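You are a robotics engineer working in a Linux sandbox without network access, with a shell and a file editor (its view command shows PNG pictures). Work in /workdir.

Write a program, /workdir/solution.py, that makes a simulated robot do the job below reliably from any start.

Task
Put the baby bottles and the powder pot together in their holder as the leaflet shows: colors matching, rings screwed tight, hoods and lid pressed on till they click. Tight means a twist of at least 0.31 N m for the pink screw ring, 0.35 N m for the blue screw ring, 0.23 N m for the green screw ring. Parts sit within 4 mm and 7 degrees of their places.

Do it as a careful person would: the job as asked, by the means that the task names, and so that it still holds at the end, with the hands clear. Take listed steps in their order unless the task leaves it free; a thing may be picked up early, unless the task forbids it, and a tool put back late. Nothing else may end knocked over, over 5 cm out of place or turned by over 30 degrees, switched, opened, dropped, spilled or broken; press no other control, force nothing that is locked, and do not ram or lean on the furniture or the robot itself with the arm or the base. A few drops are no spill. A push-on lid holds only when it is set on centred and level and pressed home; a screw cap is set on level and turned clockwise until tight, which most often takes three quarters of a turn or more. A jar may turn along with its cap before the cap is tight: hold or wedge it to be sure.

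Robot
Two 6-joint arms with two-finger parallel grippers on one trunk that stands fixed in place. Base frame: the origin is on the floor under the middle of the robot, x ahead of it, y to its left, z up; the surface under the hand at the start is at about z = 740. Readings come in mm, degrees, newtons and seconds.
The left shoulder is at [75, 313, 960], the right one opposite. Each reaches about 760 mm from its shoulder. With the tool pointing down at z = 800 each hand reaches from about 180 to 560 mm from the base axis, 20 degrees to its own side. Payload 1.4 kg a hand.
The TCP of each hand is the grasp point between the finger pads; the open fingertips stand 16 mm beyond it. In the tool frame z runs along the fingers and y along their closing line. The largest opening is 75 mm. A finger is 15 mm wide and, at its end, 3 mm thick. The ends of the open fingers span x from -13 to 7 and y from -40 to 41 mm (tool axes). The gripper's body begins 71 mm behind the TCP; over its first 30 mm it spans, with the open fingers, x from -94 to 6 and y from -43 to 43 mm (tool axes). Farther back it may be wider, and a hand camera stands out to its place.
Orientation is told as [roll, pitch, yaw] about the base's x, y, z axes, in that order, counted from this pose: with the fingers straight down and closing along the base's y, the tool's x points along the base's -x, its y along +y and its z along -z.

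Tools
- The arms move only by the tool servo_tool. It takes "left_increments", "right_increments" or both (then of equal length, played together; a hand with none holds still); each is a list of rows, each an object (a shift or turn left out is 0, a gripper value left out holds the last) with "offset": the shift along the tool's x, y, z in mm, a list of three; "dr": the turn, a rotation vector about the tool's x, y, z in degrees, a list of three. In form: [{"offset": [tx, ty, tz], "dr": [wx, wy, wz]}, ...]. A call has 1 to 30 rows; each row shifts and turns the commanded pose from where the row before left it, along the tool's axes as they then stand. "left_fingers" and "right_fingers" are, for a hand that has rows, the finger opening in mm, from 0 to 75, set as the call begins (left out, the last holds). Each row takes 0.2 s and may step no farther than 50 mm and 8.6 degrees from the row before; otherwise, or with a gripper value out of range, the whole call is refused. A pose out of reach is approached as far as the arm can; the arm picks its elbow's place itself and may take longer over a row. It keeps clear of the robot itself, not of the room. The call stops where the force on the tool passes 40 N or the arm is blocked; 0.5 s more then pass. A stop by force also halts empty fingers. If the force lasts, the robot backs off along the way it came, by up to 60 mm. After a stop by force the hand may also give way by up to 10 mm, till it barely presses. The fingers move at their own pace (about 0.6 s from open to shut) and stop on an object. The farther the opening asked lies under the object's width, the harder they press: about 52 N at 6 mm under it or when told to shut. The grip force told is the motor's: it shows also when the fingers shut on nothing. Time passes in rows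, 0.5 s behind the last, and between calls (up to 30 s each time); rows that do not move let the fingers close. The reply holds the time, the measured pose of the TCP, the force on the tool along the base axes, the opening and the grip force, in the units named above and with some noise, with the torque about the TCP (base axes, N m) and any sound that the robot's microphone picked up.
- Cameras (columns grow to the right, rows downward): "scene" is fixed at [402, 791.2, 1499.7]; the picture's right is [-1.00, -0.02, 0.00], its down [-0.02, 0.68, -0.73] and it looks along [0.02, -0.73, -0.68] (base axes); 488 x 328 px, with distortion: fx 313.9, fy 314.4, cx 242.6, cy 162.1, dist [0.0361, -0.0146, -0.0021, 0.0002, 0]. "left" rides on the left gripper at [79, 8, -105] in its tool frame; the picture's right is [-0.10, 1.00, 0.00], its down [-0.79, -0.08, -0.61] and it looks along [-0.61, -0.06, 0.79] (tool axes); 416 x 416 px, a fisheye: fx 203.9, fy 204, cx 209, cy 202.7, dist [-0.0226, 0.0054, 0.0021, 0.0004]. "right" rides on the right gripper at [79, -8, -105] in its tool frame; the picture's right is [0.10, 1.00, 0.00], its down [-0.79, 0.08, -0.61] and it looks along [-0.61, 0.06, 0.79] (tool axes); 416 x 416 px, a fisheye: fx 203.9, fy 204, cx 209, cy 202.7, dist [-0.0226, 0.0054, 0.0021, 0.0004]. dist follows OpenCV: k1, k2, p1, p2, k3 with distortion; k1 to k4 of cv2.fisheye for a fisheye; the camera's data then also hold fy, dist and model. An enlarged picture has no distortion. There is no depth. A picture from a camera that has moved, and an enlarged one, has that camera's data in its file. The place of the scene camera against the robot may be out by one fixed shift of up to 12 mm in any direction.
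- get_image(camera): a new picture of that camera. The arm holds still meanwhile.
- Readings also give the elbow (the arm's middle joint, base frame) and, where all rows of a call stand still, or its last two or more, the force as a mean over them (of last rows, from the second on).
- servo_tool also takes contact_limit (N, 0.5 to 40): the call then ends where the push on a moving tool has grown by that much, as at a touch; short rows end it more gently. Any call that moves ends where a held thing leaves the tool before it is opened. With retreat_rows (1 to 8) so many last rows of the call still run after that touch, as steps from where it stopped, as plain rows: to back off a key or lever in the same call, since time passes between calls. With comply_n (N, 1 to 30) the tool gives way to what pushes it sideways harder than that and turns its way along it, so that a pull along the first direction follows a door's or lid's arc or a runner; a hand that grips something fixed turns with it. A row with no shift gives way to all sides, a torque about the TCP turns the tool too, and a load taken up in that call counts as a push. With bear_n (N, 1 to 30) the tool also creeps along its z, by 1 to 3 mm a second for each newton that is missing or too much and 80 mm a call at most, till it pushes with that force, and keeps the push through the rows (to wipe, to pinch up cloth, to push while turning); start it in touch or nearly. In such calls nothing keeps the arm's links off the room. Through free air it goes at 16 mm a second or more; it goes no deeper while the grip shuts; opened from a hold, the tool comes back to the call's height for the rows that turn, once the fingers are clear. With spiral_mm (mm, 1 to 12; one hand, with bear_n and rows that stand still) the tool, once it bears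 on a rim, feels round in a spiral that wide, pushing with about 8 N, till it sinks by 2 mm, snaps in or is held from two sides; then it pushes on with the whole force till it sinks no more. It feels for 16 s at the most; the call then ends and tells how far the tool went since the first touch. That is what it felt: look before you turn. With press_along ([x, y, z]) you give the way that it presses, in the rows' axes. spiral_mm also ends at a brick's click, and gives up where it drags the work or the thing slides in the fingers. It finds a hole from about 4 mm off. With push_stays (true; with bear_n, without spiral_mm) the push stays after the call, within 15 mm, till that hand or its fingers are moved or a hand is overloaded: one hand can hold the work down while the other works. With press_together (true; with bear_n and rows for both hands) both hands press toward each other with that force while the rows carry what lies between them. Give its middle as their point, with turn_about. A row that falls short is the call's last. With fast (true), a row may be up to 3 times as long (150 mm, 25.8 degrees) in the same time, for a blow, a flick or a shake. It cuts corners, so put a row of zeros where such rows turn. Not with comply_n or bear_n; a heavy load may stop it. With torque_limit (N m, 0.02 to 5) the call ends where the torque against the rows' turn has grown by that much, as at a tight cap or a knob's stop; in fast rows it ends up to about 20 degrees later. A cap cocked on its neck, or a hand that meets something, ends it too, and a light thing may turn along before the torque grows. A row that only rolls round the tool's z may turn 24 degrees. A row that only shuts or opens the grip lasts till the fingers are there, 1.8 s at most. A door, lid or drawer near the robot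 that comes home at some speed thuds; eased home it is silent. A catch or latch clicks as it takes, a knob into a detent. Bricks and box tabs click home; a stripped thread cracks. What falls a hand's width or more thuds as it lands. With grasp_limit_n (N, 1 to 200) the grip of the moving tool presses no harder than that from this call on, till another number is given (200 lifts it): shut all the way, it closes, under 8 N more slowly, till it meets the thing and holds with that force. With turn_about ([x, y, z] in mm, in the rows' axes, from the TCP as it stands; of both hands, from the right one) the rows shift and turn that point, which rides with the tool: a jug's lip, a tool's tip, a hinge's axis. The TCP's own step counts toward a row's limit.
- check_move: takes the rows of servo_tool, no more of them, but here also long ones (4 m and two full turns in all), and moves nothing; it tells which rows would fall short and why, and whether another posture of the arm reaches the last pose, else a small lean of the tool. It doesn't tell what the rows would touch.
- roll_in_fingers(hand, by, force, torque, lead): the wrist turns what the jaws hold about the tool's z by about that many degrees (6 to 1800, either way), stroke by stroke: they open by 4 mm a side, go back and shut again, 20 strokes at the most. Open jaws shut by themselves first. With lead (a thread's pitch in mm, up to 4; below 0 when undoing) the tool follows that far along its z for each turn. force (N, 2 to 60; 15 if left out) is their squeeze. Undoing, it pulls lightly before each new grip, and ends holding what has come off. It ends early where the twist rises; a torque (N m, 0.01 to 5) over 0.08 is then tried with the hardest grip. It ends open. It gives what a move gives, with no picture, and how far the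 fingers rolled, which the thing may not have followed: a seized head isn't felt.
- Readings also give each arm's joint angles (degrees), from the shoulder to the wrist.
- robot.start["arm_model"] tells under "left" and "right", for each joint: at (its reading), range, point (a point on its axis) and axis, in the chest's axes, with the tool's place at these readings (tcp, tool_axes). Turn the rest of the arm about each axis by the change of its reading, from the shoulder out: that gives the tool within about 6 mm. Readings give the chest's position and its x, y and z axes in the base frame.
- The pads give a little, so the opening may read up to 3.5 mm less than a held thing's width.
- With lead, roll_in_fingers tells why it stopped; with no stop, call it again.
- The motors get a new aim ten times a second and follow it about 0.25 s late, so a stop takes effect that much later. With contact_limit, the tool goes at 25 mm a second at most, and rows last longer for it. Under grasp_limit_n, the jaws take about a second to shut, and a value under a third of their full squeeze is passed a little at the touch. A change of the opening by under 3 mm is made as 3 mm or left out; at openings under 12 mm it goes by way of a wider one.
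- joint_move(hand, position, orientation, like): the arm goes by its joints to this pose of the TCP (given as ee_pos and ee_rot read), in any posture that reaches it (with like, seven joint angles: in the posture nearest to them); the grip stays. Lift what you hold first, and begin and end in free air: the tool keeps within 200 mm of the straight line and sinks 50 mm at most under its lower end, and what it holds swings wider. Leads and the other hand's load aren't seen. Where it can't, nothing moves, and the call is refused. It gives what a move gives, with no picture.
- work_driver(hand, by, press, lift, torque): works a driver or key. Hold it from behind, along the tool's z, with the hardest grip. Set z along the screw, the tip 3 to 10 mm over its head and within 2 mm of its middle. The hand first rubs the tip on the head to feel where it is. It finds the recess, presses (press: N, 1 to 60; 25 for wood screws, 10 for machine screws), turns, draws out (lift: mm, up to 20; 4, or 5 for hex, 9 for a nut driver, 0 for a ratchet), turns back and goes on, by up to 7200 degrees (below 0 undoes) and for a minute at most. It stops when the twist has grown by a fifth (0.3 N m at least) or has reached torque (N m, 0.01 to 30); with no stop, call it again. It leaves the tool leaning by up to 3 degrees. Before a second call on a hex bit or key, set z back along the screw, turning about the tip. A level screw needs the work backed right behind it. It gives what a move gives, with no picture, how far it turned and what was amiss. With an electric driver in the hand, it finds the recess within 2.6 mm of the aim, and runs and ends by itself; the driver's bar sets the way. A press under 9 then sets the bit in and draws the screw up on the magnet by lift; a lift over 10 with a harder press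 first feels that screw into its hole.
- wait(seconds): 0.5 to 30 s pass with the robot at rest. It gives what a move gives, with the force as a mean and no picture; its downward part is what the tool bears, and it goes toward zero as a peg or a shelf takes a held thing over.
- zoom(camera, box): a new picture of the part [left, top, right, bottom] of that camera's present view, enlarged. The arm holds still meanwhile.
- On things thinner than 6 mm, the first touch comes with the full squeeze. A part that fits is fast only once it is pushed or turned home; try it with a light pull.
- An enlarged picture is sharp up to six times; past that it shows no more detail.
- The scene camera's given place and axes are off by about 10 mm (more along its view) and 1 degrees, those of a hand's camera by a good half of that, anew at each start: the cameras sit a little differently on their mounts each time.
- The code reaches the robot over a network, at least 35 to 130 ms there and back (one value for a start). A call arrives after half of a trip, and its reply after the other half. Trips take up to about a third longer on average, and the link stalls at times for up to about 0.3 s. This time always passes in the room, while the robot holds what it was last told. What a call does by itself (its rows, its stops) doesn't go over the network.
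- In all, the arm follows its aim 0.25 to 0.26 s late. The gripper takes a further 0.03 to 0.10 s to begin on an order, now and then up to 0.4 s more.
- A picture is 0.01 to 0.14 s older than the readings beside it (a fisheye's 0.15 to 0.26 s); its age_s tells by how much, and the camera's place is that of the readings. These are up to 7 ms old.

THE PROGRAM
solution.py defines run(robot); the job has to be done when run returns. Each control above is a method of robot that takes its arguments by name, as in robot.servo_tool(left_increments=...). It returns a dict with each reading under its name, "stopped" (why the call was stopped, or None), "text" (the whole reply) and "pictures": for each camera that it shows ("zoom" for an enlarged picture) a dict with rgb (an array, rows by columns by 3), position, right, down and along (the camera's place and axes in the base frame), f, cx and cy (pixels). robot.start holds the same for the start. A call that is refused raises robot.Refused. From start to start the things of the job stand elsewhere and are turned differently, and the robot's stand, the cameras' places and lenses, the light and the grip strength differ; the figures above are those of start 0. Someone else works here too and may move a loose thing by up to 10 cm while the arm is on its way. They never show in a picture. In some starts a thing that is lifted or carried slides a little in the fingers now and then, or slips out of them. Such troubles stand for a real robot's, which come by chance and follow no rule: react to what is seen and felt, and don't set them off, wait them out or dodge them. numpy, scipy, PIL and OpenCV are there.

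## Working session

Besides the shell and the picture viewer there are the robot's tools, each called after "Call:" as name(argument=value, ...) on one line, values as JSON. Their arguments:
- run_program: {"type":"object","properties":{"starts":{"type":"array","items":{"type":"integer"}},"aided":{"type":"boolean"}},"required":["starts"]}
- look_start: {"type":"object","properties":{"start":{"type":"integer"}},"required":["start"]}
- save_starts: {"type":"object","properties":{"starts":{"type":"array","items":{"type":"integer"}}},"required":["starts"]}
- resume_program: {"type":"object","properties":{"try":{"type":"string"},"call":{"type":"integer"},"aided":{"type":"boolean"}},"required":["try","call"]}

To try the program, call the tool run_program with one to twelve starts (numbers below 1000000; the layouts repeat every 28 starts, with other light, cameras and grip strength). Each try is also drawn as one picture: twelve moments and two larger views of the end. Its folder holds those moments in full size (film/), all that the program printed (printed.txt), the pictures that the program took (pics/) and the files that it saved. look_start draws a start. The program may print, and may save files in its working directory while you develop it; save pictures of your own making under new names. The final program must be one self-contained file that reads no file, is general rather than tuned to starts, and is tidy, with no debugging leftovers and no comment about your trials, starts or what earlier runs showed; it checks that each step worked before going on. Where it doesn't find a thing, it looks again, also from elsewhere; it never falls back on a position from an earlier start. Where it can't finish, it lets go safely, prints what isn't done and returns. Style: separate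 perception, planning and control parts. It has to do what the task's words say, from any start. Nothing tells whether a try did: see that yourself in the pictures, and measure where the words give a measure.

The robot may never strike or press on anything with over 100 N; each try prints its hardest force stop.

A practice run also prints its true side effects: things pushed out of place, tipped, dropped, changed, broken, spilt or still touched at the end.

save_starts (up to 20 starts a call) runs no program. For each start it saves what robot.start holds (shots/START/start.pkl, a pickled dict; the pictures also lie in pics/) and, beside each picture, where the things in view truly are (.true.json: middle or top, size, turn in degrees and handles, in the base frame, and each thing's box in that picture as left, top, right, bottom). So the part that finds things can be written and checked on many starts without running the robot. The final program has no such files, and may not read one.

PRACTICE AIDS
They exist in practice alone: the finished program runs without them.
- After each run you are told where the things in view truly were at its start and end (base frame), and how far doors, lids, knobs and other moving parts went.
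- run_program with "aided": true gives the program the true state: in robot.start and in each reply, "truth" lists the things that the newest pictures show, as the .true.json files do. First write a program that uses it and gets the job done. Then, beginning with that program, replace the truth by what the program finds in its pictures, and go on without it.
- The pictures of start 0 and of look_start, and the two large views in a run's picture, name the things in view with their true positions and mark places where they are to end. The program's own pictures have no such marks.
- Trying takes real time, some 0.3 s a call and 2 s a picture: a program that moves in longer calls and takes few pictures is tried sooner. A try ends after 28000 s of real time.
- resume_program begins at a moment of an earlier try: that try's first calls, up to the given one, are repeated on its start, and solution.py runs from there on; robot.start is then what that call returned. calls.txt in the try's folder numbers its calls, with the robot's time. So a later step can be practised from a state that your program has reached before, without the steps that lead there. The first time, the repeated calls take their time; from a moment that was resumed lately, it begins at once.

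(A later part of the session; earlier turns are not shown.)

Call:
run_program(starts=[1,3,4,5,6,10,12,13,14,15], aided=true)

```text
start 1: the program ran to its end; ended at 43 s after 37 calls; force stops 0; side effects: none; picture: runs/023_start1/film.png
truly, at the start (base frame, mm): bottle holder middle [484.0, -30.0, 757.0], turned -90.0 degrees; pink baby bottle middle [417.0, 215.0, 796.0], turned 59.0 degrees; vent tube middle [631.0, -349.0, 756.0], turned 135.0 degrees; rubber teat middle [376.0, -79.0, 758.0], turned 10.0 degrees; blue baby bottle middle [558.0, 289.0, 796.0], turned -125.0 degrees; vent tube middle [385.0, -349.0, 752.0], turned 47.0 degrees; rubber teat middle [453.0, -449.0, 758.0], turned 89.0 degrees; green baby bottle middle [601.0, -70.0, 796.0], turned -53.0 degrees; vent tube middle [604.0, -208.0, 752.0], turned 24.0 degrees; rubber teat middle [652.0, -276.0, 758.0], turned -88.0 degrees; milk powder pot middle [438.0, 354.0, 770.0], turned 147.0 degrees; pink screw ring middle [317.0, -151.0, 751.0], turned 71.0 degrees; pink bottle hood middle [507.0, 457.0, 762.0], turned 156.0 degrees; blue screw ring middle [615.0, -160.0, 751.0], turned -176.0 degrees; blue bottle hood middle [291.0, 431.0, 762.0], turned -160.0 degrees; green screw ring middle [283.0, -301.0, 751.0], turned -179.0 degrees
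truly, at the end (base frame, mm): bottle holder middle [484.0, -30.0, 757.0], turned -90.0 degrees; pink baby bottle middle [417.0, 215.0, 796.0], turned 59.0 degrees; vent tube middle [631.0, -349.0, 756.0], turned 135.0 degrees; rubber teat middle [376.0, -79.0, 758.0], turned 10.0 degrees; blue baby bottle middle [558.0, 289.0, 796.0], turned -125.0 degrees; vent tube middle [385.0, -349.0, 752.0], turned 47.0 degrees; rubber teat middle [453.0, -449.0, 758.0], turned 89.0 degrees; green baby bottle middle [601.0, -70.0, 796.0], turned -53.0 degrees; vent tube middle [604.0, -208.0, 752.0], turned 24.0 degrees; rubber teat middle [652.0, -276.0, 758.0], turned -88.0 degrees; milk powder pot middle [438.0, 354.0, 770.0], turned 147.0 degrees; pink screw ring middle [317.0, -151.0, 751.0], turned 71.0 degrees; pink bottle hood middle [507.0, 457.0, 762.0], turned 156.0 degrees; blue screw ring middle [615.0, -160.0, 751.0], turned -176.0 degrees; blue bottle hood middle [291.0, 431.0, 762.0], turned -160.0 degrees; green screw ring middle [283.0, -301.0, 751.0], turned -179.0 degrees

start 3: the program ran to its end; ended at 45 s after 37 calls; force stops 0; side effects: none; picture: runs/023_start3/film.png
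truly, at the start (base frame, mm): bottle holder middle [468.0, -47.0, 757.0], turned -90.0 degrees; pink baby bottle middle [393.0, 165.0, 796.0], turned 122.0 degrees; vent tube middle [567.0, -251.0, 752.0], turned -117.0 degrees; rubber teat middle [605.0, -86.0, 758.0], turned 21.0 degrees; blue baby bottle middle [399.0, 267.0, 796.0], turned -141.0 degrees; vent tube middle [616.0, 11.0, 752.0], turned -76.0 degrees; rubber teat middle [341.0, -29.0, 758.0], turned 72.0 degrees; green baby bottle middle [590.0, 386.0, 796.0], turned 150.0 degrees; vent tube middle [310.0, -401.0, 752.0], turned 135.0 degrees; rubber teat middle [299.0, -114.0, 758.0], turned 170.0 degrees; milk powder pot middle [557.0, 170.0, 770.0], turned 99.0 degrees; pink screw ring middle [324.0, -258.0, 751.0], turned -10.0 degrees; pink bottle hood middle [370.0, 417.0, 762.0], turned -103.0 degrees; blue screw ring middle [740.0, -336.0, 751.0], turned 82.0 degrees; blue bottle hood middle [339.0, 56.0, 762.0], turned 17.0 degrees; green screw ring middle [442.0, -309.0, 751.0], turned -43.0 degrees
truly, at the end (base frame, mm): bottle holder middle [468.0, -47.0, 757.0], turned -90.0 degrees; pink baby bottle middle [393.0, 165.0, 796.0], turned 122.0 degrees; vent tube middle [567.0, -251.0, 752.0], turned -117.0 degrees; rubber teat middle [605.0, -86.0, 758.0], turned 21.0 degrees; blue baby bottle middle [399.0, 267.0, 796.0], turned -141.0 degrees; vent tube middle [616.0, 11.0, 752.0], turned -76.0 degrees; rubber teat middle [341.0, -29.0, 758.0], turned 72.0 degrees; green baby bottle middle [590.0, 386.0, 796.0], turned 150.0 degrees; vent tube middle [310.0, -401.0, 752.0], turned 135.0 degrees; rubber teat middle [299.0, -114.0, 758.0], turned 170.0 degrees; milk powder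 pot middle [557.0, 170.0, 770.0], turned 99.0 degrees; pink screw ring middle [324.0, -258.0, 751.0], turned -10.0 degrees; pink bottle hood middle [370.0, 417.0, 762.0], turned -103.0 degrees; blue screw ring middle [740.0, -336.0, 751.0], turned 82.0 degrees; blue bottle hood middle [339.0, 56.0, 762.0], turned 17.0 degrees; green screw ring middle [442.0, -309.0, 751.0], turned -43.0 degrees

start 4: the program ran to its end; ended at 46 s after 37 calls; force stops 0; side effects: none; picture: runs/023_start4/film.png
truly, at the start (base frame, mm): bottle holder middle [477.0, -186.0, 757.0], turned -91.0 degrees; pink baby bottle middle [608.0, 154.0, 796.0], turned -29.0 degrees; vent tube middle [564.0, -143.0, 752.0], turned 174.0 degrees; rubber teat middle [379.0, -110.0, 758.0], turned -137.0 degrees; blue baby bottle middle [638.0, -23.0, 796.0], turned -93.0 degrees; vent tube middle [394.0, -298.0, 752.0], turned -165.0 degrees; rubber teat middle [370.0, -428.0, 758.0], turned 66.0 degrees; green baby bottle middle [610.0, -211.0, 796.0], turned -175.0 degrees; vent tube middle [642.0, -580.0, 752.0], turned -95.0 degrees; rubber teat middle [370.0, -345.0, 758.0], turned -73.0 degrees; milk powder pot middle [333.0, -9.0, 770.0], turned 114.0 degrees; pink screw ring middle [623.0, -392.0, 751.0], turned -37.0 degrees; pink bottle hood middle [477.0, 99.0, 762.0], turned 62.0 degrees; blue screw ring middle [366.0, -532.0, 751.0], turned -170.0 degrees; blue bottle hood middle [540.0, 236.0, 762.0], turned 172.0 degrees; green screw ring middle [305.0, -274.0, 751.0], turned 86.0 degrees
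truly, at the end (base frame, mm): bottle holder middle [477.0, -186.0, 757.0], turned -91.0 degrees; pink baby bottle middle [608.0, 154.0, 796.0], turned -29.0 degrees; vent tube middle [564.0, -143.0, 752.0], turned 174.0 degrees; rubber teat middle [379.0, -110.0, 758.0], turned -137.0 degrees; blue baby bottle middle [638.0, -23.0, 796.0], turned -93.0 degrees; vent tube middle [394.0, -298.0, 752.0], turned -165.0 degrees; rubber teat middle [370.0, -428.0, 758.0], turned 66.0 degrees; green baby bottle middle [610.0, -211.0, 796.0], turned -175.0 degrees; vent tube middle [642.0, -580.0, 752.0], turned -95.0 degrees; rubber teat middle [370.0, -345.0, 758.0], turned -73.0 degrees; milk powder pot middle [333.0, -9.0, 770.0], turned 114.0 degrees; pink screw ring middle [623.0, -392.0, 751.0], turned -37.0 degrees; pink bottle hood middle [477.0, 99.0, 762.0], turned 62.0 degrees; blue screw ring middle [366.0, -532.0, 751.0], turned -170.0 degrees; blue bottle hood middle [540.0, 236.0, 762.0], turned 172.0 degrees; green screw ring middle [305.0, -274.0, 751.0], turned 86.0 degrees

start 5: the program ran to its end; ended at 46 s after 37 calls; force stops 0; side effects: none; picture: runs/023_start5/film.png
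truly, at the start (base frame, mm): bottle holder middle [511.0, -120.0, 757.0], turned -177.0 degrees; pink baby bottle middle [519.0, 4.0, 796.0], turned -1.0 degrees; vent tube middle [349.0, -209.0, 752.0], turned 58.0 degrees; rubber teat middle [479.0, -347.0, 758.0], turned 172.0 degrees; blue baby bottle middle [520.0, 93.0, 796.0], turned -89.0 degrees; vent tube middle [549.0, -396.0, 752.0], turned -171.0 degrees; rubber teat middle [465.0, -479.0, 758.0], turned 12.0 degrees; green baby bottle middle [422.0, 8.0, 796.0], turned -7.0 degrees; vent tube middle [711.0, -237.0, 752.0], turned -124.0 degrees; rubber teat middle [388.0, -321.0, 758.0], turned -6.0 degrees; milk powder pot middle [593.0, 40.0, 770.0], turned -103.0 degrees; pink screw ring middle [564.0, -301.0, 751.0], turned 175.0 degrees; pink bottle hood middle [381.0, 130.0, 762.0], turned -149.0 degrees; blue screw ring middle [539.0, -490.0, 751.0], turned -24.0 degrees; blue bottle hood middle [580.0, 188.0, 762.0], turned -68.0 degrees; green screw ring middle [516.0, -226.0, 751.0], turned -85.0 degrees
truly, at the end (base frame, mm): bottle holder middle [511.0, -120.0, 757.0], turned -177.0 degrees; pink baby bottle middle [519.0, 4.0, 796.0], turned -1.0 degrees; vent tube middle [349.0, -209.0, 752.0], turned 58.0 degrees; rubber teat middle [479.0, -347.0, 758.0], turned 172.0 degrees; blue baby bottle middle [520.0, 93.0, 796.0], turned -89.0 degrees; vent tube middle [549.0, -396.0, 752.0], turned -171.0 degrees; rubber teat middle [465.0, -479.0, 758.0], turned 12.0 degrees; green baby bottle middle [422.0, 8.0, 796.0], turned -7.0 degrees; vent tube middle [711.0, -237.0, 752.0], turned -124.0 degrees; rubber teat middle [388.0, -321.0, 758.0], turned -6.0 degrees; milk powder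 pot middle [593.0, 40.0, 770.0], turned -103.0 degrees; pink screw ring middle [564.0, -301.0, 751.0], turned 175.0 degrees; pink bottle hood middle [381.0, 130.0, 762.0], turned -149.0 degrees; blue screw ring middle [539.0, -490.0, 751.0], turned -24.0 degrees; blue bottle hood middle [580.0, 188.0, 762.0], turned -68.0 degrees; green screw ring middle [516.0, -226.0, 751.0], turned -85.0 degrees

start 6: the program ran to its end; ended at 43 s after 37 calls; force stops 0; side effects: none; picture: runs/023_start6/film.png
truly, at the start (base frame, mm): bottle holder middle [447.0, -66.0, 757.0], turned -95.0 degrees; pink baby bottle middle [536.0, 172.0, 796.0], turned -67.0 degrees; vent tube middle [626.0, 22.0, 756.0], turned -100.0 degrees; rubber teat middle [252.0, -262.0, 758.0], turned -54.0 degrees; blue baby bottle middle [335.0, 155.0, 796.0], turned -126.0 degrees; vent tube middle [549.0, -311.0, 757.0], turned -86.0 degrees; rubber teat middle [613.0, -381.0, 758.0], turned 157.0 degrees; green baby bottle middle [330.0, -26.0, 796.0], turned 18.0 degrees; vent tube middle [399.0, -271.0, 752.0], turned 120.0 degrees; rubber teat middle [314.0, -322.0, 758.0], turned -92.0 degrees; milk powder pot middle [340.0, 67.0, 770.0], turned -96.0 degrees; pink screw ring middle [569.0, -194.0, 751.0], turned 91.0 degrees; pink bottle hood middle [346.0, 497.0, 762.0], turned -4.0 degrees; blue screw ring middle [387.0, -404.0, 751.0], turned -79.0 degrees; blue bottle hood middle [370.0, 294.0, 762.0], turned -119.0 degrees; green screw ring middle [270.0, -168.0, 751.0], turned 48.0 degrees
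truly, at the end (base frame, mm): bottle holder middle [447.0, -66.0, 757.0], turned -95.0 degrees; pink baby bottle middle [536.0, 172.0, 796.0], turned -67.0 degrees; vent tube middle [626.0, 22.0, 756.0], turned -100.0 degrees; rubber teat middle [252.0, -262.0, 758.0], turned -54.0 degrees; blue baby bottle middle [335.0, 155.0, 796.0], turned -126.0 degrees; vent tube middle [549.0, -311.0, 757.0], turned -86.0 degrees; rubber teat middle [613.0, -381.0, 758.0], turned 157.0 degrees; green baby bottle middle [330.0, -26.0, 796.0], turned 18.0 degrees; vent tube middle [399.0, -271.0, 752.0], turned 120.0 degrees; rubber teat middle [314.0, -322.0, 758.0], turned -92.0 degrees; milk powder pot middle [340.0, 67.0, 770.0], turned -96.0 degrees; pink screw ring middle [569.0, -194.0, 751.0], turned 91.0 degrees; pink bottle hood middle [346.0, 497.0, 762.0], turned -4.0 degrees; blue screw ring middle [387.0, -404.0, 751.0], turned -79.0 degrees; blue bottle hood middle [370.0, 294.0, 762.0], turned -119.0 degrees; green screw ring middle [270.0, -168.0, 751.0], turned 48.0 degrees

start 10: the program ran to its end; ended at 43 s after 37 calls; force stops 0; side effects: none; picture: runs/023_start10/film.png
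truly, at the start (base frame, mm): bottle holder middle [507.0, -97.0, 757.0], turned -89.0 degrees; pink baby bottle middle [395.0, 175.0, 796.0], turned -44.0 degrees; vent tube middle [312.0, -239.0, 748.0], turned 78.0 degrees; rubber teat middle [366.0, -68.0, 758.0], turned 119.0 degrees; blue baby bottle middle [578.0, 235.0, 796.0], turned 84.0 degrees; rubber teat middle [405.0, -424.0, 758.0], turned 74.0 degrees; green baby bottle middle [397.0, 15.0, 796.0], turned 152.0 degrees; vent tube middle [590.0, -497.0, 752.0], turned 159.0 degrees; rubber teat middle [328.0, -382.0, 758.0], turned -141.0 degrees; milk powder pot middle [602.0, 22.0, 770.0], turned 43.0 degrees; pink screw ring middle [658.0, -240.0, 751.0], turned -146.0 degrees; pink bottle hood middle [411.0, 375.0, 762.0], turned 73.0 degrees; blue screw ring middle [437.0, -339.0, 751.0], turned -31.0 degrees; blue bottle hood middle [518.0, 351.0, 762.0], turned -2.0 degrees; green screw ring middle [673.0, -383.0, 751.0], turned -78.0 degrees; green bottle hood middle [465.0, 255.0, 762.0], turned 88.0 degrees
truly, at the end (base frame, mm): bottle holder middle [507.0, -97.0, 757.0], turned -89.0 degrees; pink baby bottle middle [395.0, 175.0, 796.0], turned -44.0 degrees; vent tube middle [312.0, -239.0, 748.0], turned 78.0 degrees; rubber teat middle [366.0, -68.0, 758.0], turned 119.0 degrees; blue baby bottle middle [578.0, 235.0, 796.0], turned 84.0 degrees; vent tube middle [654.0, -82.0, 752.0], turned 23.0 degrees; rubber teat middle [405.0, -424.0, 758.0], turned 74.0 degrees; green baby bottle middle [397.0, 15.0, 796.0], turned 152.0 degrees; vent tube middle [590.0, -497.0, 752.0], turned 159.0 degrees; rubber teat middle [328.0, -382.0, 758.0], turned -141.0 degrees; milk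 powder pot middle [602.0, 22.0, 770.0], turned 43.0 degrees; pink screw ring middle [658.0, -240.0, 751.0], turned -146.0 degrees; pink bottle hood middle [411.0, 375.0, 762.0], turned 73.0 degrees; blue screw ring middle [437.0, -339.0, 751.0], turned -31.0 degrees; blue bottle hood middle [518.0, 351.0, 762.0], turned -2.0 degrees; green screw ring middle [673.0, -383.0, 751.0], turned -78.0 degrees

start 12: the program ran to its end; ended at 46 s after 37 calls; force stops 0; side effects: none; picture: runs/023_start12/film.png
truly, at the start (base frame, mm): bottle holder middle [564.0, -160.0, 757.0], turned 84.0 degrees; pink baby bottle middle [563.0, 102.0, 796.0], turned -119.0 degrees; vent tube middle [405.0, -366.0, 752.0], turned 27.0 degrees; rubber teat middle [501.0, -434.0, 758.0], turned 115.0 degrees; blue baby bottle middle [429.0, -9.0, 796.0], turned 0.0 degrees; vent tube middle [630.0, -460.0, 756.0], turned 51.0 degrees; rubber teat middle [320.0, -540.0, 758.0], turned 15.0 degrees; green baby bottle middle [604.0, 280.0, 796.0], turned -110.0 degrees; vent tube middle [678.0, -389.0, 752.0], turned -157.0 degrees; rubber teat middle [463.0, -184.0, 758.0], turned 177.0 degrees; milk powder pot middle [472.0, 100.0, 770.0], turned -48.0 degrees; pink screw ring middle [306.0, -340.0, 751.0], turned -44.0 degrees; pink bottle hood middle [427.0, 215.0, 762.0], turned 136.0 degrees; blue screw ring middle [399.0, -110.0, 751.0], turned -48.0 degrees; blue bottle hood middle [356.0, 71.0, 762.0], turned -30.0 degrees; green screw ring middle [399.0, -489.0, 751.0], turned 124.0 degrees
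truly, at the end (base frame, mm): bottle holder middle [564.0, -160.0, 757.0], turned 84.0 degrees; pink baby bottle middle [563.0, 102.0, 796.0], turned -119.0 degrees; vent tube middle [405.0, -366.0, 752.0], turned 27.0 degrees; rubber teat middle [501.0, -434.0, 758.0], turned 115.0 degrees; blue baby bottle middle [429.0, -9.0, 796.0], turned 0.0 degrees; vent tube middle [630.0, -460.0, 756.0], turned 51.0 degrees; rubber teat middle [320.0, -540.0, 758.0], turned 15.0 degrees; green baby bottle middle [604.0, 280.0, 796.0], turned -110.0 degrees; vent tube middle [678.0, -389.0, 752.0], turned -157.0 degrees; rubber teat middle [463.0, -184.0, 758.0], turned 177.0 degrees; milk powder pot middle [472.0, 100.0, 770.0], turned -48.0 degrees; pink screw ring middle [306.0, -340.0, 751.0], turned -44.0 degrees; pink bottle hood middle [427.0, 215.0, 762.0], turned 136.0 degrees; blue screw ring middle [399.0, -110.0, 751.0], turned -48.0 degrees; blue bottle hood middle [356.0, 71.0, 762.0], turned -30.0 degrees; green screw ring middle [399.0, -489.0, 751.0], turned 124.0 degrees

start 13: the program ran to its end; ended at 47 s after 37 calls; force stops 0; side effects: none; picture: runs/023_start13/film.png
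truly, at the start (base frame, mm): bottle holder middle [534.0, -180.0, 757.0], turned -90.0 degrees; pink baby bottle middle [381.0, 128.0, 796.0], turned -180.0 degrees; vent tube middle [670.0, -243.0, 752.0], turned -71.0 degrees; rubber teat middle [424.0, -155.0, 758.0], turned -140.0 degrees; blue baby bottle middle [519.0, 70.0, 796.0], turned 67.0 degrees; vent tube middle [606.0, -610.0, 752.0], turned -83.0 degrees; rubber teat middle [441.0, -283.0, 758.0], turned 160.0 degrees; green baby bottle middle [398.0, 54.0, 796.0], turned -77.0 degrees; vent tube middle [361.0, -573.0, 752.0], turned -111.0 degrees; rubber teat middle [385.0, -366.0, 758.0], turned -116.0 degrees; milk powder pot middle [660.0, -66.0, 770.0], turned -71.0 degrees; pink screw ring middle [698.0, -453.0, 751.0], turned -154.0 degrees; pink bottle hood middle [652.0, 84.0, 762.0], turned -136.0 degrees; blue screw ring middle [502.0, -404.0, 751.0], turned 40.0 degrees; blue bottle hood middle [584.0, 226.0, 762.0], turned -163.0 degrees; green screw ring middle [386.0, -439.0, 751.0], turned -167.0 degrees
truly, at the end (base frame, mm): bottle holder middle [534.0, -180.0, 757.0], turned -90.0 degrees; pink baby bottle middle [381.0, 128.0, 796.0], turned -180.0 degrees; vent tube middle [670.0, -243.0, 752.0], turned -71.0 degrees; rubber teat middle [424.0, -155.0, 758.0], turned -140.0 degrees; blue baby bottle middle [519.0, 70.0, 796.0], turned 67.0 degrees; vent tube middle [606.0, -610.0, 752.0], turned -83.0 degrees; rubber teat middle [441.0, -283.0, 758.0], turned 160.0 degrees; green baby bottle middle [398.0, 54.0, 796.0], turned -77.0 degrees; vent tube middle [361.0, -573.0, 752.0], turned -111.0 degrees; rubber teat middle [385.0, -366.0, 758.0], turned -116.0 degrees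; milk powder pot middle [660.0, -66.0, 770.0], turned -71.0 degrees; pink screw ring middle [698.0, -453.0, 751.0], turned -154.0 degrees; pink bottle hood middle [652.0, 84.0, 762.0], turned -136.0 degrees; blue screw ring middle [502.0, -404.0, 751.0], turned 40.0 degrees; blue bottle hood middle [584.0, 226.0, 762.0], turned -163.0 degrees; green screw ring middle [386.0, -439.0, 751.0], turned -167.0 degrees

start 14: the program ran to its end; ended at 43 s after 37 calls; force stops 0; side effects: none; picture: runs/023_start14/film.png
truly, at the start (base frame, mm): bottle holder middle [501.0, -95.0, 757.0], turned -94.0 degrees; pink baby bottle middle [623.0, 16.0, 796.0], turned -61.0 degrees; vent tube middle [421.0, -398.0, 752.0], turned -12.0 degrees; rubber teat middle [461.0, -359.0, 758.0], turned -33.0 degrees; blue baby bottle middle [311.0, -25.0, 796.0], turned 35.0 degrees; vent tube middle [687.0, -269.0, 752.0], turned -25.0 degrees; rubber teat middle [311.0, -256.0, 758.0], turned 47.0 degrees; green baby bottle middle [366.0, 128.0, 796.0], turned 91.0 degrees; vent tube middle [305.0, -572.0, 752.0], turned -147.0 degrees; rubber teat middle [389.0, -518.0, 758.0], turned -117.0 degrees; milk powder pot middle [451.0, 363.0, 770.0], turned -31.0 degrees; pink screw ring middle [307.0, -178.0, 751.0], turned -163.0 degrees; pink bottle hood middle [400.0, -16.0, 762.0], turned -180.0 degrees; blue screw ring middle [340.0, -345.0, 751.0], turned 165.0 degrees; blue bottle hood middle [350.0, 267.0, 762.0], turned 57.0 degrees; green screw ring middle [627.0, -394.0, 751.0], turned -17.0 degrees
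truly, at the end (base frame, mm): bottle holder middle [501.0, -95.0, 757.0], turned -94.0 degrees; pink baby bottle middle [623.0, 16.0, 796.0], turned -61.0 degrees; vent tube middle [421.0, -398.0, 752.0], turned -12.0 degrees; rubber teat middle [461.0, -359.0, 758.0], turned -33.0 degrees; blue baby bottle middle [311.0, -25.0, 796.0], turned 35.0 degrees; vent tube middle [687.0, -269.0, 752.0], turned -25.0 degrees; rubber teat middle [311.0, -256.0, 758.0], turned 47.0 degrees; green baby bottle middle [366.0, 128.0, 796.0], turned 91.0 degrees; vent tube middle [305.0, -572.0, 752.0], turned -147.0 degrees; rubber teat middle [389.0, -518.0, 758.0], turned -117.0 degrees; milk powder pot middle [451.0, 363.0, 770.0], turned -31.0 degrees; pink screw ring middle [307.0, -178.0, 751.0], turned -163.0 degrees; pink bottle hood middle [400.0, -16.0, 762.0], turned -180.0 degrees; blue screw ring middle [340.0, -345.0, 751.0], turned 165.0 degrees; blue bottle hood middle [350.0, 267.0, 762.0], turned 57.0 degrees; green screw ring middle [627.0, -394.0, 751.0], turned -17.0 degrees

start 15: the program ran to its end; ended at 46 s after 37 calls; force stops 0; side effects: none; picture: runs/023_start15/film.png
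truly, at the start (base frame, mm): bottle holder middle [508.0, -196.0, 757.0], turned 9.0 degrees; pink baby bottle middle [470.0, -67.0, 796.0], turned -86.0 degrees; vent tube middle [554.0, -77.0, 752.0], turned 86.0 degrees; rubber teat middle [382.0, -302.0, 758.0], turned 117.0 degrees; blue baby bottle middle [611.0, 6.0, 796.0], turned 97.0 degrees; vent tube middle [505.0, -623.0, 752.0], turned 132.0 degrees; rubber teat middle [628.0, -626.0, 758.0], turned 162.0 degrees; green baby bottle middle [529.0, 191.0, 796.0], turned 81.0 degrees; vent tube middle [398.0, -617.0, 752.0], turned -93.0 degrees; rubber teat middle [403.0, -386.0, 758.0], turned -29.0 degrees; milk powder pot middle [464.0, 19.0, 770.0], turned 24.0 degrees; pink screw ring middle [562.0, -321.0, 751.0], turned -161.0 degrees; pink bottle hood middle [369.0, 79.0, 762.0], turned 145.0 degrees; blue screw ring middle [478.0, -506.0, 751.0], turned 4.0 degrees; blue bottle hood middle [735.0, 74.0, 762.0], turned -4.0 degrees; green screw ring middle [372.0, -462.0, 751.0], turned 109.0 degrees
truly, at the end (base frame, mm): bottle holder middle [508.0, -196.0, 757.0], turned 9.0 degrees; pink baby bottle middle [470.0, -67.0, 796.0], turned -86.0 degrees; vent tube middle [554.0, -77.0, 752.0], turned 86.0 degrees; rubber teat middle [382.0, -302.0, 758.0], turned 117.0 degrees; blue baby bottle middle [611.0, 6.0, 796.0], turned 97.0 degrees; vent tube middle [505.0, -623.0, 752.0], turned 132.0 degrees; rubber teat middle [628.0, -626.0, 758.0], turned 162.0 degrees; green baby bottle middle [529.0, 191.0, 796.0], turned 81.0 degrees; vent tube middle [398.0, -617.0, 752.0], turned -93.0 degrees; rubber teat middle [403.0, -386.0, 758.0], turned -29.0 degrees; milk powder pot middle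 [464.0, 19.0, 770.0], turned 24.0 degrees; pink screw ring middle [562.0, -321.0, 751.0], turned -161.0 degrees; pink bottle hood middle [369.0, 79.0, 762.0], turned 145.0 degrees; blue screw ring middle [478.0, -506.0, 751.0], turned 4.0 degrees; blue bottle hood middle [735.0, 74.0, 762.0], turned -4.0 degrees; green screw ring middle [372.0, -462.0, 751.0], turned 109.0 degrees
```

Call:
run_program(starts=[16,17,18,19,21,22,23,25,26,27], aided=true)

```text
start 16: the program ran to its end; ended at 46 s after 37 calls; force stops 0; side effects: none; picture: runs/024_start16/film.png
truly, at the start (base frame, mm): bottle holder middle [534.0, -80.0, 757.0], turned -90.0 degrees; pink baby bottle middle [380.0, -58.0, 796.0], turned -110.0 degrees; vent tube middle [324.0, -417.0, 752.0], turned -157.0 degrees; rubber teat middle [513.0, -472.0, 758.0], turned -149.0 degrees; blue baby bottle middle [466.0, 291.0, 796.0], turned -177.0 degrees; vent tube middle [597.0, -311.0, 800.0], turned 91.0 degrees; rubber teat middle [382.0, -188.0, 758.0], turned 62.0 degrees; green baby bottle middle [673.0, 238.0, 796.0], turned 66.0 degrees; vent tube middle [352.0, -362.0, 752.0], turned 54.0 degrees; rubber teat middle [399.0, -434.0, 758.0], turned -132.0 degrees; milk powder pot middle [418.0, 193.0, 770.0], turned 57.0 degrees; pink screw ring middle [504.0, -336.0, 751.0], turned -143.0 degrees; pink bottle hood middle [543.0, 377.0, 762.0], turned 90.0 degrees; blue screw ring middle [742.0, -351.0, 751.0], turned 175.0 degrees; blue bottle hood middle [436.0, 388.0, 762.0], turned -63.0 degrees; green screw ring middle [625.0, -73.0, 751.0], turned 110.0 degrees
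truly, at the end (base frame, mm): bottle holder middle [534.0, -80.0, 757.0], turned -90.0 degrees; pink baby bottle middle [380.0, -58.0, 796.0], turned -110.0 degrees; vent tube middle [324.0, -417.0, 752.0], turned -157.0 degrees; rubber teat middle [513.0, -472.0, 758.0], turned -149.0 degrees; blue baby bottle middle [466.0, 291.0, 796.0], turned -177.0 degrees; vent tube middle [597.0, -311.0, 800.0], turned 91.0 degrees; rubber teat middle [382.0, -188.0, 758.0], turned 62.0 degrees; green baby bottle middle [673.0, 238.0, 796.0], turned 66.0 degrees; vent tube middle [352.0, -362.0, 752.0], turned 54.0 degrees; rubber teat middle [399.0, -434.0, 758.0], turned -132.0 degrees; milk powder pot middle [418.0, 193.0, 770.0], turned 57.0 degrees; pink screw ring middle [504.0, -336.0, 751.0], turned -143.0 degrees; pink bottle hood middle [543.0, 377.0, 762.0], turned 90.0 degrees; blue screw ring middle [742.0, -351.0, 751.0], turned 175.0 degrees; blue bottle hood middle [436.0, 388.0, 762.0], turned -63.0 degrees; green screw ring middle [625.0, -73.0, 751.0], turned 110.0 degrees

start 17: the program ran to its end; ended at 44 s after 37 calls; force stops 0; side effects: none; picture: runs/024_start17/film.png
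truly, at the start (base frame, mm): bottle holder middle [534.0, -80.0, 757.0], turned -90.0 degrees; pink baby bottle middle [346.0, 17.0, 796.0], turned 154.0 degrees; vent tube middle [650.0, -519.0, 752.0], turned -66.0 degrees; rubber teat middle [639.0, -192.0, 758.0], turned -108.0 degrees; blue baby bottle middle [530.0, 203.0, 796.0], turned 132.0 degrees; vent tube middle [635.0, -120.0, 752.0], turned 114.0 degrees; rubber teat middle [399.0, -162.0, 758.0], turned 62.0 degrees; green baby bottle middle [383.0, -79.0, 796.0], turned -120.0 degrees; vent tube middle [392.0, -392.0, 752.0], turned -78.0 degrees; rubber teat middle [367.0, -473.0, 758.0], turned -33.0 degrees; milk powder pot middle [706.0, 262.0, 770.0], turned 19.0 degrees; pink screw ring middle [654.0, -318.0, 751.0], turned 109.0 degrees; pink bottle hood middle [455.0, 414.0, 762.0], turned 64.0 degrees; blue screw ring middle [434.0, -477.0, 751.0], turned -178.0 degrees; blue bottle hood middle [635.0, 73.0, 762.0], turned 164.0 degrees; green screw ring middle [472.0, -304.0, 751.0], turned -70.0 degrees
truly, at the end (base frame, mm): bottle holder middle [534.0, -80.0, 757.0], turned -90.0 degrees; pink baby bottle middle [346.0, 17.0, 796.0], turned 154.0 degrees; vent tube middle [650.0, -519.0, 752.0], turned -66.0 degrees; rubber teat middle [639.0, -192.0, 758.0], turned -108.0 degrees; blue baby bottle middle [530.0, 203.0, 796.0], turned 132.0 degrees; vent tube middle [635.0, -120.0, 752.0], turned 114.0 degrees; rubber teat middle [399.0, -162.0, 758.0], turned 62.0 degrees; green baby bottle middle [383.0, -79.0, 796.0], turned -120.0 degrees; vent tube middle [392.0, -392.0, 752.0], turned -78.0 degrees; rubber teat middle [367.0, -473.0, 758.0], turned -33.0 degrees;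 milk powder pot middle [706.0, 262.0, 770.0], turned 19.0 degrees; pink screw ring middle [654.0, -318.0, 751.0], turned 109.0 degrees; pink bottle hood middle [455.0, 414.0, 762.0], turned 64.0 degrees; blue screw ring middle [434.0, -477.0, 751.0], turned -178.0 degrees; blue bottle hood middle [635.0, 73.0, 762.0], turned 164.0 degrees; green screw ring middle [472.0, -304.0, 751.0], turned -70.0 degrees

start 18: the program ran to its end; ended at 45 s after 37 calls; force stops 0; side effects: none; picture: runs/024_start18/film.png
truly, at the start (base frame, mm): bottle holder middle [428.0, -118.0, 757.0], turned 8.0 degrees; pink baby bottle middle [399.0, 111.0, 796.0], turned 159.0 degrees; vent tube middle [353.0, -484.0, 752.0], turned -4.0 degrees; rubber teat middle [433.0, -307.0, 758.0], turned -104.0 degrees; blue baby bottle middle [491.0, 44.0, 796.0], turned -148.0 degrees; vent tube middle [563.0, -485.0, 752.0], turned 11.0 degrees; rubber teat middle [556.0, -297.0, 758.0], turned 130.0 degrees; green baby bottle middle [324.0, -4.0, 796.0], turned 74.0 degrees; vent tube middle [446.0, -249.0, 752.0], turned -172.0 degrees; rubber teat middle [274.0, -512.0, 758.0], turned -54.0 degrees; milk powder pot middle [598.0, 13.0, 770.0], turned 17.0 degrees; pink screw ring middle [382.0, -379.0, 751.0], turned -154.0 degrees; pink bottle hood middle [409.0, 313.0, 762.0], turned -139.0 degrees; blue screw ring middle [292.0, -405.0, 751.0], turned -1.0 degrees; blue bottle hood middle [560.0, 237.0, 762.0], turned -72.0 degrees; green screw ring middle [293.0, -253.0, 751.0], turned -151.0 degrees
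truly, at the end (base frame, mm): bottle holder middle [428.0, -118.0, 757.0], turned 8.0 degrees; pink baby bottle middle [399.0, 111.0, 796.0], turned 159.0 degrees; vent tube middle [353.0, -484.0, 752.0], turned -4.0 degrees; rubber teat middle [433.0, -307.0, 758.0], turned -104.0 degrees; blue baby bottle middle [491.0, 44.0, 796.0], turned -148.0 degrees; vent tube middle [563.0, -485.0, 752.0], turned 11.0 degrees; rubber teat middle [556.0, -297.0, 758.0], turned 130.0 degrees; green baby bottle middle [324.0, -4.0, 796.0], turned 74.0 degrees; vent tube middle [446.0, -249.0, 752.0], turned -172.0 degrees; rubber teat middle [274.0, -512.0, 758.0], turned -54.0 degrees; milk powder pot middle [598.0, 13.0, 770.0], turned 17.0 degrees; pink screw ring middle [382.0, -379.0, 751.0], turned -154.0 degrees; pink bottle hood middle [409.0, 313.0, 762.0], turned -139.0 degrees; blue screw ring middle [292.0, -405.0, 751.0], turned -1.0 degrees; blue bottle hood middle [560.0, 237.0, 762.0], turned -72.0 degrees; green screw ring middle [293.0, -253.0, 751.0], turned -151.0 degrees

start 19: the program ran to its end; ended at 46 s after 37 calls; force stops 0; side effects: none; picture: runs/024_start19/film.png
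truly, at the start (base frame, mm): bottle holder middle [389.0, -85.0, 757.0], turned 174.0 degrees; pink baby bottle middle [377.0, 57.0, 796.0], turned 168.0 degrees; vent tube middle [532.0, 31.0, 752.0], turned 64.0 degrees; rubber teat middle [359.0, -431.0, 758.0], turned -23.0 degrees; blue baby bottle middle [332.0, 281.0, 796.0], turned -61.0 degrees; vent tube middle [554.0, -243.0, 756.0], turned 27.0 degrees; rubber teat middle [405.0, -232.0, 758.0], turned 179.0 degrees; green baby bottle middle [296.0, 57.0, 796.0], turned -22.0 degrees; vent tube middle [556.0, -362.0, 756.0], turned 115.0 degrees; rubber teat middle [231.0, -260.0, 758.0], turned 13.0 degrees; milk powder pot middle [440.0, 159.0, 770.0], turned -92.0 degrees; pink screw ring middle [323.0, -218.0, 751.0], turned 171.0 degrees; pink bottle hood middle [475.0, 232.0, 762.0], turned 11.0 degrees; blue screw ring middle [283.0, -342.0, 751.0], turned 4.0 degrees; blue bottle hood middle [279.0, 389.0, 762.0], turned -70.0 degrees; green screw ring middle [394.0, -321.0, 751.0], turned -156.0 degrees
truly, at the end (base frame, mm): bottle holder middle [389.0, -85.0, 757.0], turned 174.0 degrees; pink baby bottle middle [377.0, 57.0, 796.0], turned 168.0 degrees; vent tube middle [532.0, 31.0, 752.0], turned 64.0 degrees; rubber teat middle [359.0, -431.0, 758.0], turned -23.0 degrees; blue baby bottle middle [332.0, 281.0, 796.0], turned -61.0 degrees; vent tube middle [554.0, -243.0, 756.0], turned 27.0 degrees; rubber teat middle [405.0, -232.0, 758.0], turned 179.0 degrees; green baby bottle middle [296.0, 57.0, 796.0], turned -22.0 degrees; vent tube middle [556.0, -362.0, 756.0], turned 115.0 degrees; rubber teat middle [231.0, -260.0, 758.0], turned 13.0 degrees; milk powder pot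 middle [440.0, 159.0, 770.0], turned -92.0 degrees; pink screw ring middle [323.0, -218.0, 751.0], turned 171.0 degrees; pink bottle hood middle [475.0, 232.0, 762.0], turned 11.0 degrees; blue screw ring middle [283.0, -342.0, 751.0], turned 4.0 degrees; blue bottle hood middle [279.0, 389.0, 762.0], turned -70.0 degrees; green screw ring middle [394.0, -321.0, 751.0], turned -156.0 degrees

start 21: the program ran to its end; ended at 45 s after 37 calls; force stops 0; side effects: none; picture: runs/024_start21/film.png
truly, at the start (base frame, mm): bottle holder middle [511.0, -101.0, 757.0], turned 2.0 degrees; pink baby bottle middle [445.0, 72.0, 796.0], turned -97.0 degrees; vent tube middle [566.0, -277.0, 756.0], turned -93.0 degrees; rubber teat middle [370.0, 8.0, 758.0], turned 5.0 degrees; blue baby bottle middle [605.0, 149.0, 796.0], turned -158.0 degrees; vent tube middle [479.0, -413.0, 752.0], turned 178.0 degrees; rubber teat middle [457.0, -204.0, 758.0], turned -54.0 degrees; green baby bottle middle [560.0, 288.0, 796.0], turned 83.0 degrees; vent tube middle [745.0, -102.0, 760.0], turned -79.0 degrees; rubber teat middle [695.0, -375.0, 758.0], turned -64.0 degrees; milk powder pot middle [407.0, 209.0, 770.0], turned 61.0 degrees; pink screw ring middle [723.0, -256.0, 751.0], turned -42.0 degrees; pink bottle hood middle [325.0, 166.0, 762.0], turned 87.0 degrees; blue screw ring middle [384.0, -367.0, 751.0], turned 96.0 degrees; blue bottle hood middle [467.0, 291.0, 762.0], turned -99.0 degrees; green screw ring middle [517.0, 12.0, 751.0], turned -1.0 degrees
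truly, at the end (base frame, mm): bottle holder middle [511.0, -101.0, 757.0], turned 2.0 degrees; pink baby bottle middle [445.0, 72.0, 796.0], turned -97.0 degrees; vent tube middle [566.0, -277.0, 756.0], turned -93.0 degrees; rubber teat middle [370.0, 8.0, 758.0], turned 5.0 degrees; blue baby bottle middle [605.0, 149.0, 796.0], turned -158.0 degrees; vent tube middle [479.0, -413.0, 752.0], turned 178.0 degrees; rubber teat middle [457.0, -204.0, 758.0], turned -54.0 degrees; green baby bottle middle [560.0, 288.0, 796.0], turned 83.0 degrees; vent tube middle [745.0, -102.0, 760.0], turned -79.0 degrees; rubber teat middle [695.0, -375.0, 758.0], turned -64.0 degrees; milk powder pot middle [407.0, 209.0, 770.0], turned 61.0 degrees; pink screw ring middle [723.0, -256.0, 751.0], turned -42.0 degrees; pink bottle hood middle [325.0, 166.0, 762.0], turned 87.0 degrees; blue screw ring middle [384.0, -367.0, 751.0], turned 96.0 degrees; blue bottle hood middle [467.0, 291.0, 762.0], turned -99.0 degrees; green screw ring middle [517.0, 12.0, 751.0], turned -1.0 degrees

start 22: the program ran to its end; ended at 43 s after 37 calls; force stops 0; side effects: none; picture: runs/024_start22/film.png
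truly, at the start (base frame, mm): bottle holder middle [484.0, -130.0, 757.0], turned -90.0 degrees; pink baby bottle middle [371.0, 84.0, 796.0], turned 84.0 degrees; vent tube middle [516.0, -335.0, 755.0], turned 148.0 degrees; rubber teat middle [475.0, -582.0, 758.0], turned -109.0 degrees; blue baby bottle middle [587.0, -181.0, 796.0], turned 116.0 degrees; vent tube middle [462.0, -481.0, 752.0], turned -137.0 degrees; rubber teat middle [328.0, -417.0, 758.0], turned -46.0 degrees; green baby bottle middle [440.0, 159.0, 796.0], turned 165.0 degrees; vent tube middle [614.0, -403.0, 752.0], turned 139.0 degrees; rubber teat middle [308.0, -167.0, 758.0], turned 30.0 degrees; milk powder pot middle [587.0, -81.0, 770.0], turned 123.0 degrees; pink screw ring middle [386.0, -73.0, 751.0], turned -59.0 degrees; pink bottle hood middle [318.0, 356.0, 762.0], turned -135.0 degrees; blue screw ring middle [338.0, -289.0, 751.0], turned -172.0 degrees; blue bottle hood middle [752.0, 145.0, 762.0], turned 129.0 degrees; green screw ring middle [427.0, -349.0, 751.0], turned 117.0 degrees
truly, at the end (base frame, mm): bottle holder middle [484.0, -130.0, 757.0], turned -90.0 degrees; pink baby bottle middle [371.0, 84.0, 796.0], turned 84.0 degrees; vent tube middle [516.0, -335.0, 755.0], turned 148.0 degrees; rubber teat middle [475.0, -582.0, 758.0], turned -109.0 degrees; blue baby bottle middle [587.0, -181.0, 796.0], turned 116.0 degrees; vent tube middle [462.0, -481.0, 752.0], turned -137.0 degrees; rubber teat middle [328.0, -417.0, 758.0], turned -46.0 degrees; green baby bottle middle [440.0, 159.0, 796.0], turned 165.0 degrees; vent tube middle [614.0, -403.0, 752.0], turned 139.0 degrees; rubber teat middle [308.0, -167.0, 758.0], turned 30.0 degrees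; milk powder pot middle [587.0, -81.0, 770.0], turned 123.0 degrees; pink screw ring middle [386.0, -73.0, 751.0], turned -59.0 degrees; pink bottle hood middle [318.0, 356.0, 762.0], turned -135.0 degrees; blue screw ring middle [338.0, -289.0, 751.0], turned -172.0 degrees; blue bottle hood middle [752.0, 145.0, 762.0], turned 129.0 degrees; green screw ring middle [427.0, -349.0, 751.0], turned 117.0 degrees

start 23: the program ran to its end; ended at 44 s after 37 calls; force stops 0; side effects: none; picture: runs/024_start23/film.png
truly, at the start (base frame, mm): bottle holder middle [485.0, -55.0, 757.0], turned -92.0 degrees; pink baby bottle middle [321.0, 38.0, 796.0], turned 5.0 degrees; vent tube middle [325.0, -73.0, 752.0], turned -119.0 degrees; rubber teat middle [382.0, -80.0, 758.0], turned -13.0 degrees; blue baby bottle middle [550.0, 411.0, 796.0], turned -53.0 degrees; vent tube middle [622.0, -250.0, 800.0], turned -128.0 degrees; rubber teat middle [300.0, -130.0, 758.0], turned 126.0 degrees; green baby bottle middle [599.0, 293.0, 796.0], turned -6.0 degrees; vent tube middle [681.0, -328.0, 752.0], turned -145.0 degrees; rubber teat middle [327.0, -415.0, 758.0], turned 86.0 degrees; milk powder pot middle [495.0, 231.0, 770.0], turned 68.0 degrees; pink screw ring middle [424.0, -275.0, 751.0], turned -72.0 degrees; pink bottle hood middle [342.0, 383.0, 762.0], turned -126.0 degrees; blue screw ring middle [297.0, -284.0, 751.0], turned 90.0 degrees; blue bottle hood middle [363.0, 239.0, 762.0], turned -87.0 degrees; green screw ring middle [587.0, -156.0, 751.0], turned -77.0 degrees
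truly, at the end (base frame, mm): bottle holder middle [485.0, -55.0, 757.0], turned -92.0 degrees; pink baby bottle middle [321.0, 38.0, 796.0], turned 5.0 degrees; vent tube middle [325.0, -73.0, 752.0], turned -119.0 degrees; rubber teat middle [382.0, -80.0, 758.0], turned -13.0 degrees; blue baby bottle middle [550.0, 411.0, 796.0], turned -53.0 degrees; vent tube middle [622.0, -250.0, 800.0], turned -128.0 degrees; rubber teat middle [300.0, -130.0, 758.0], turned 126.0 degrees; green baby bottle middle [599.0, 293.0, 796.0], turned -6.0 degrees; vent tube middle [681.0, -328.0, 752.0], turned -145.0 degrees; rubber teat middle [327.0, -415.0, 758.0], turned 86.0 degrees; milk powder pot middle [495.0, 231.0, 770.0], turned 68.0 degrees; pink screw ring middle [424.0, -275.0, 751.0], turned -72.0 degrees; pink bottle hood middle [342.0, 383.0, 762.0], turned -126.0 degrees; blue screw ring middle [297.0, -284.0, 751.0], turned 90.0 degrees; blue bottle hood middle [363.0, 239.0, 762.0], turned -87.0 degrees; green screw ring middle [587.0, -156.0, 751.0], turned -77.0 degrees

start 25: the program ran to its end; ended at 43 s after 37 calls; force stops 0; side effects: none; picture: runs/024_start25/film.png
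truly, at the start (base frame, mm): bottle holder middle [601.0, -162.0, 757.0], turned 79.0 degrees; pink baby bottle middle [477.0, 239.0, 796.0], turned 0.0 degrees; vent tube middle [473.0, -136.0, 752.0], turned -97.0 degrees; rubber teat middle [402.0, -352.0, 758.0], turned -93.0 degrees; blue baby bottle middle [460.0, -48.0, 796.0], turned 16.0 degrees; vent tube middle [647.0, -383.0, 752.0], turned 176.0 degrees; rubber teat middle [348.0, -155.0, 758.0], turned -12.0 degrees; green baby bottle middle [370.0, 344.0, 796.0], turned 171.0 degrees; vent tube middle [437.0, -328.0, 752.0], turned 90.0 degrees; rubber teat middle [489.0, -269.0, 758.0], turned -154.0 degrees; milk powder pot middle [515.0, 82.0, 770.0], turned 49.0 degrees; pink screw ring middle [411.0, -424.0, 751.0], turned -71.0 degrees; pink bottle hood middle [472.0, 328.0, 762.0], turned -139.0 degrees; blue screw ring middle [453.0, -512.0, 751.0], turned 143.0 degrees; blue bottle hood middle [372.0, 218.0, 762.0], turned -130.0 degrees; green screw ring middle [491.0, -420.0, 751.0], turned -169.0 degrees
truly, at the end (base frame, mm): bottle holder middle [601.0, -162.0, 757.0], turned 79.0 degrees; pink baby bottle middle [477.0, 239.0, 796.0], turned 0.0 degrees; vent tube middle [473.0, -136.0, 752.0], turned -97.0 degrees; rubber teat middle [402.0, -352.0, 758.0], turned -93.0 degrees; blue baby bottle middle [460.0, -48.0, 796.0], turned 16.0 degrees; vent tube middle [647.0, -383.0, 752.0], turned 176.0 degrees; rubber teat middle [348.0, -155.0, 758.0], turned -12.0 degrees; green baby bottle middle [370.0, 344.0, 796.0], turned 171.0 degrees; vent tube middle [437.0, -328.0, 752.0], turned 90.0 degrees; rubber teat middle [489.0, -269.0, 758.0], turned -154.0 degrees; milk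 powder pot middle [515.0, 82.0, 770.0], turned 49.0 degrees; pink screw ring middle [411.0, -424.0, 751.0], turned -71.0 degrees; pink bottle hood middle [472.0, 328.0, 762.0], turned -139.0 degrees; blue screw ring middle [453.0, -512.0, 751.0], turned 143.0 degrees; blue bottle hood middle [372.0, 218.0, 762.0], turned -130.0 degrees; green screw ring middle [491.0, -420.0, 751.0], turned -169.0 degrees

start 26: the program ran to its end; ended at 45 s after 37 calls; force stops 0; side effects: none; picture: runs/024_start26/film.png
truly, at the start (base frame, mm): bottle holder middle [545.0, -78.0, 757.0], turned 7.0 degrees; pink baby bottle middle [655.0, 376.0, 796.0], turned -15.0 degrees; vent tube middle [621.0, -215.0, 756.0], turned 178.0 degrees; rubber teat middle [341.0, -65.0, 758.0], turned 24.0 degrees; blue baby bottle middle [480.0, 153.0, 796.0], turned -48.0 degrees; vent tube middle [499.0, -197.0, 752.0], turned -146.0 degrees; rubber teat middle [600.0, -428.0, 758.0], turned -121.0 degrees; green baby bottle middle [416.0, 402.0, 796.0], turned 17.0 degrees; vent tube middle [661.0, -337.0, 752.0], turned 150.0 degrees; rubber teat middle [365.0, -193.0, 758.0], turned 139.0 degrees; milk powder pot middle [658.0, 213.0, 770.0], turned 176.0 degrees; pink screw ring middle [331.0, 15.0, 751.0], turned 20.0 degrees; pink bottle hood middle [482.0, 276.0, 762.0], turned -71.0 degrees; blue screw ring middle [478.0, -358.0, 751.0], turned -30.0 degrees; blue bottle hood middle [460.0, 486.0, 762.0], turned -106.0 degrees; green screw ring middle [571.0, 112.0, 751.0], turned -89.0 degrees
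truly, at the end (base frame, mm): bottle holder middle [545.0, -78.0, 757.0], turned 7.0 degrees; pink baby bottle middle [655.0, 376.0, 796.0], turned -15.0 degrees; vent tube middle [621.0, -215.0, 756.0], turned 178.0 degrees; rubber teat middle [341.0, -65.0, 758.0], turned 24.0 degrees; blue baby bottle middle [480.0, 153.0, 796.0], turned -48.0 degrees; vent tube middle [499.0, -197.0, 752.0], turned -146.0 degrees; rubber teat middle [600.0, -428.0, 758.0], turned -121.0 degrees; green baby bottle middle [416.0, 402.0, 796.0], turned 17.0 degrees; vent tube middle [661.0, -337.0, 752.0], turned 150.0 degrees; rubber teat middle [365.0, -193.0, 758.0], turned 139.0 degrees; milk powder pot middle [658.0, 213.0, 770.0], turned 176.0 degrees; pink screw ring middle [331.0, 15.0, 751.0], turned 20.0 degrees; pink bottle hood middle [482.0, 276.0, 762.0], turned -71.0 degrees; blue screw ring middle [478.0, -358.0, 751.0], turned -30.0 degrees; blue bottle hood middle [460.0, 486.0, 762.0], turned -106.0 degrees; green screw ring middle [571.0, 112.0, 751.0], turned -89.0 degrees

start 27: the program ran to its end; ended at 44 s after 37 calls; force stops 0; side effects: none; picture: runs/024_start27/film.png
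truly, at the start (base frame, mm): bottle holder middle [535.0, -148.0, 757.0], turned -91.0 degrees; pink baby bottle middle [661.0, -96.0, 796.0], turned 139.0 degrees; vent tube middle [386.0, -173.0, 752.0], turned 92.0 degrees; rubber teat middle [657.0, -314.0, 758.0], turned 37.0 degrees; blue baby bottle middle [678.0, -200.0, 796.0], turned 130.0 degrees; vent tube middle [418.0, -383.0, 752.0], turned -70.0 degrees; rubber teat middle [705.0, -459.0, 758.0], turned 91.0 degrees; green baby bottle middle [354.0, -51.0, 796.0], turned 104.0 degrees; vent tube middle [629.0, -560.0, 752.0], turned -66.0 degrees; rubber teat middle [410.0, -543.0, 758.0], turned -89.0 degrees; milk powder pot middle [388.0, 201.0, 770.0], turned -57.0 degrees; pink screw ring middle [442.0, -37.0, 751.0], turned -102.0 degrees; pink bottle hood middle [375.0, 109.0, 762.0], turned 41.0 degrees; blue screw ring middle [460.0, -429.0, 751.0], turned 57.0 degrees; blue bottle hood middle [596.0, 290.0, 762.0], turned -84.0 degrees; green screw ring middle [313.0, -275.0, 751.0], turned 2.0 degrees
truly, at the end (base frame, mm): bottle holder middle [535.0, -148.0, 757.0], turned -91.0 degrees; pink baby bottle middle [661.0, -96.0, 796.0], turned 139.0 degrees; vent tube middle [386.0, -173.0, 752.0], turned 92.0 degrees; rubber teat middle [657.0, -314.0, 758.0], turned 37.0 degrees; blue baby bottle middle [678.0, -200.0, 796.0], turned 130.0 degrees; vent tube middle [418.0, -383.0, 752.0], turned -70.0 degrees; rubber teat middle [705.0, -459.0, 758.0], turned 91.0 degrees; green baby bottle middle [354.0, -51.0, 796.0], turned 104.0 degrees; vent tube middle [629.0, -560.0, 752.0], turned -66.0 degrees; rubber teat middle [410.0, -543.0, 758.0], turned -89.0 degrees; milk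 powder pot middle [388.0, 201.0, 770.0], turned -57.0 degrees; pink screw ring middle [442.0, -37.0, 751.0], turned -102.0 degrees; pink bottle hood middle [375.0, 109.0, 762.0], turned 41.0 degrees; blue screw ring middle [460.0, -429.0, 751.0], turned 57.0 degrees; blue bottle hood middle [596.0, 290.0, 762.0], turned -84.0 degrees; green screw ring middle [313.0, -275.0, 751.0], turned 2.0 degrees
```

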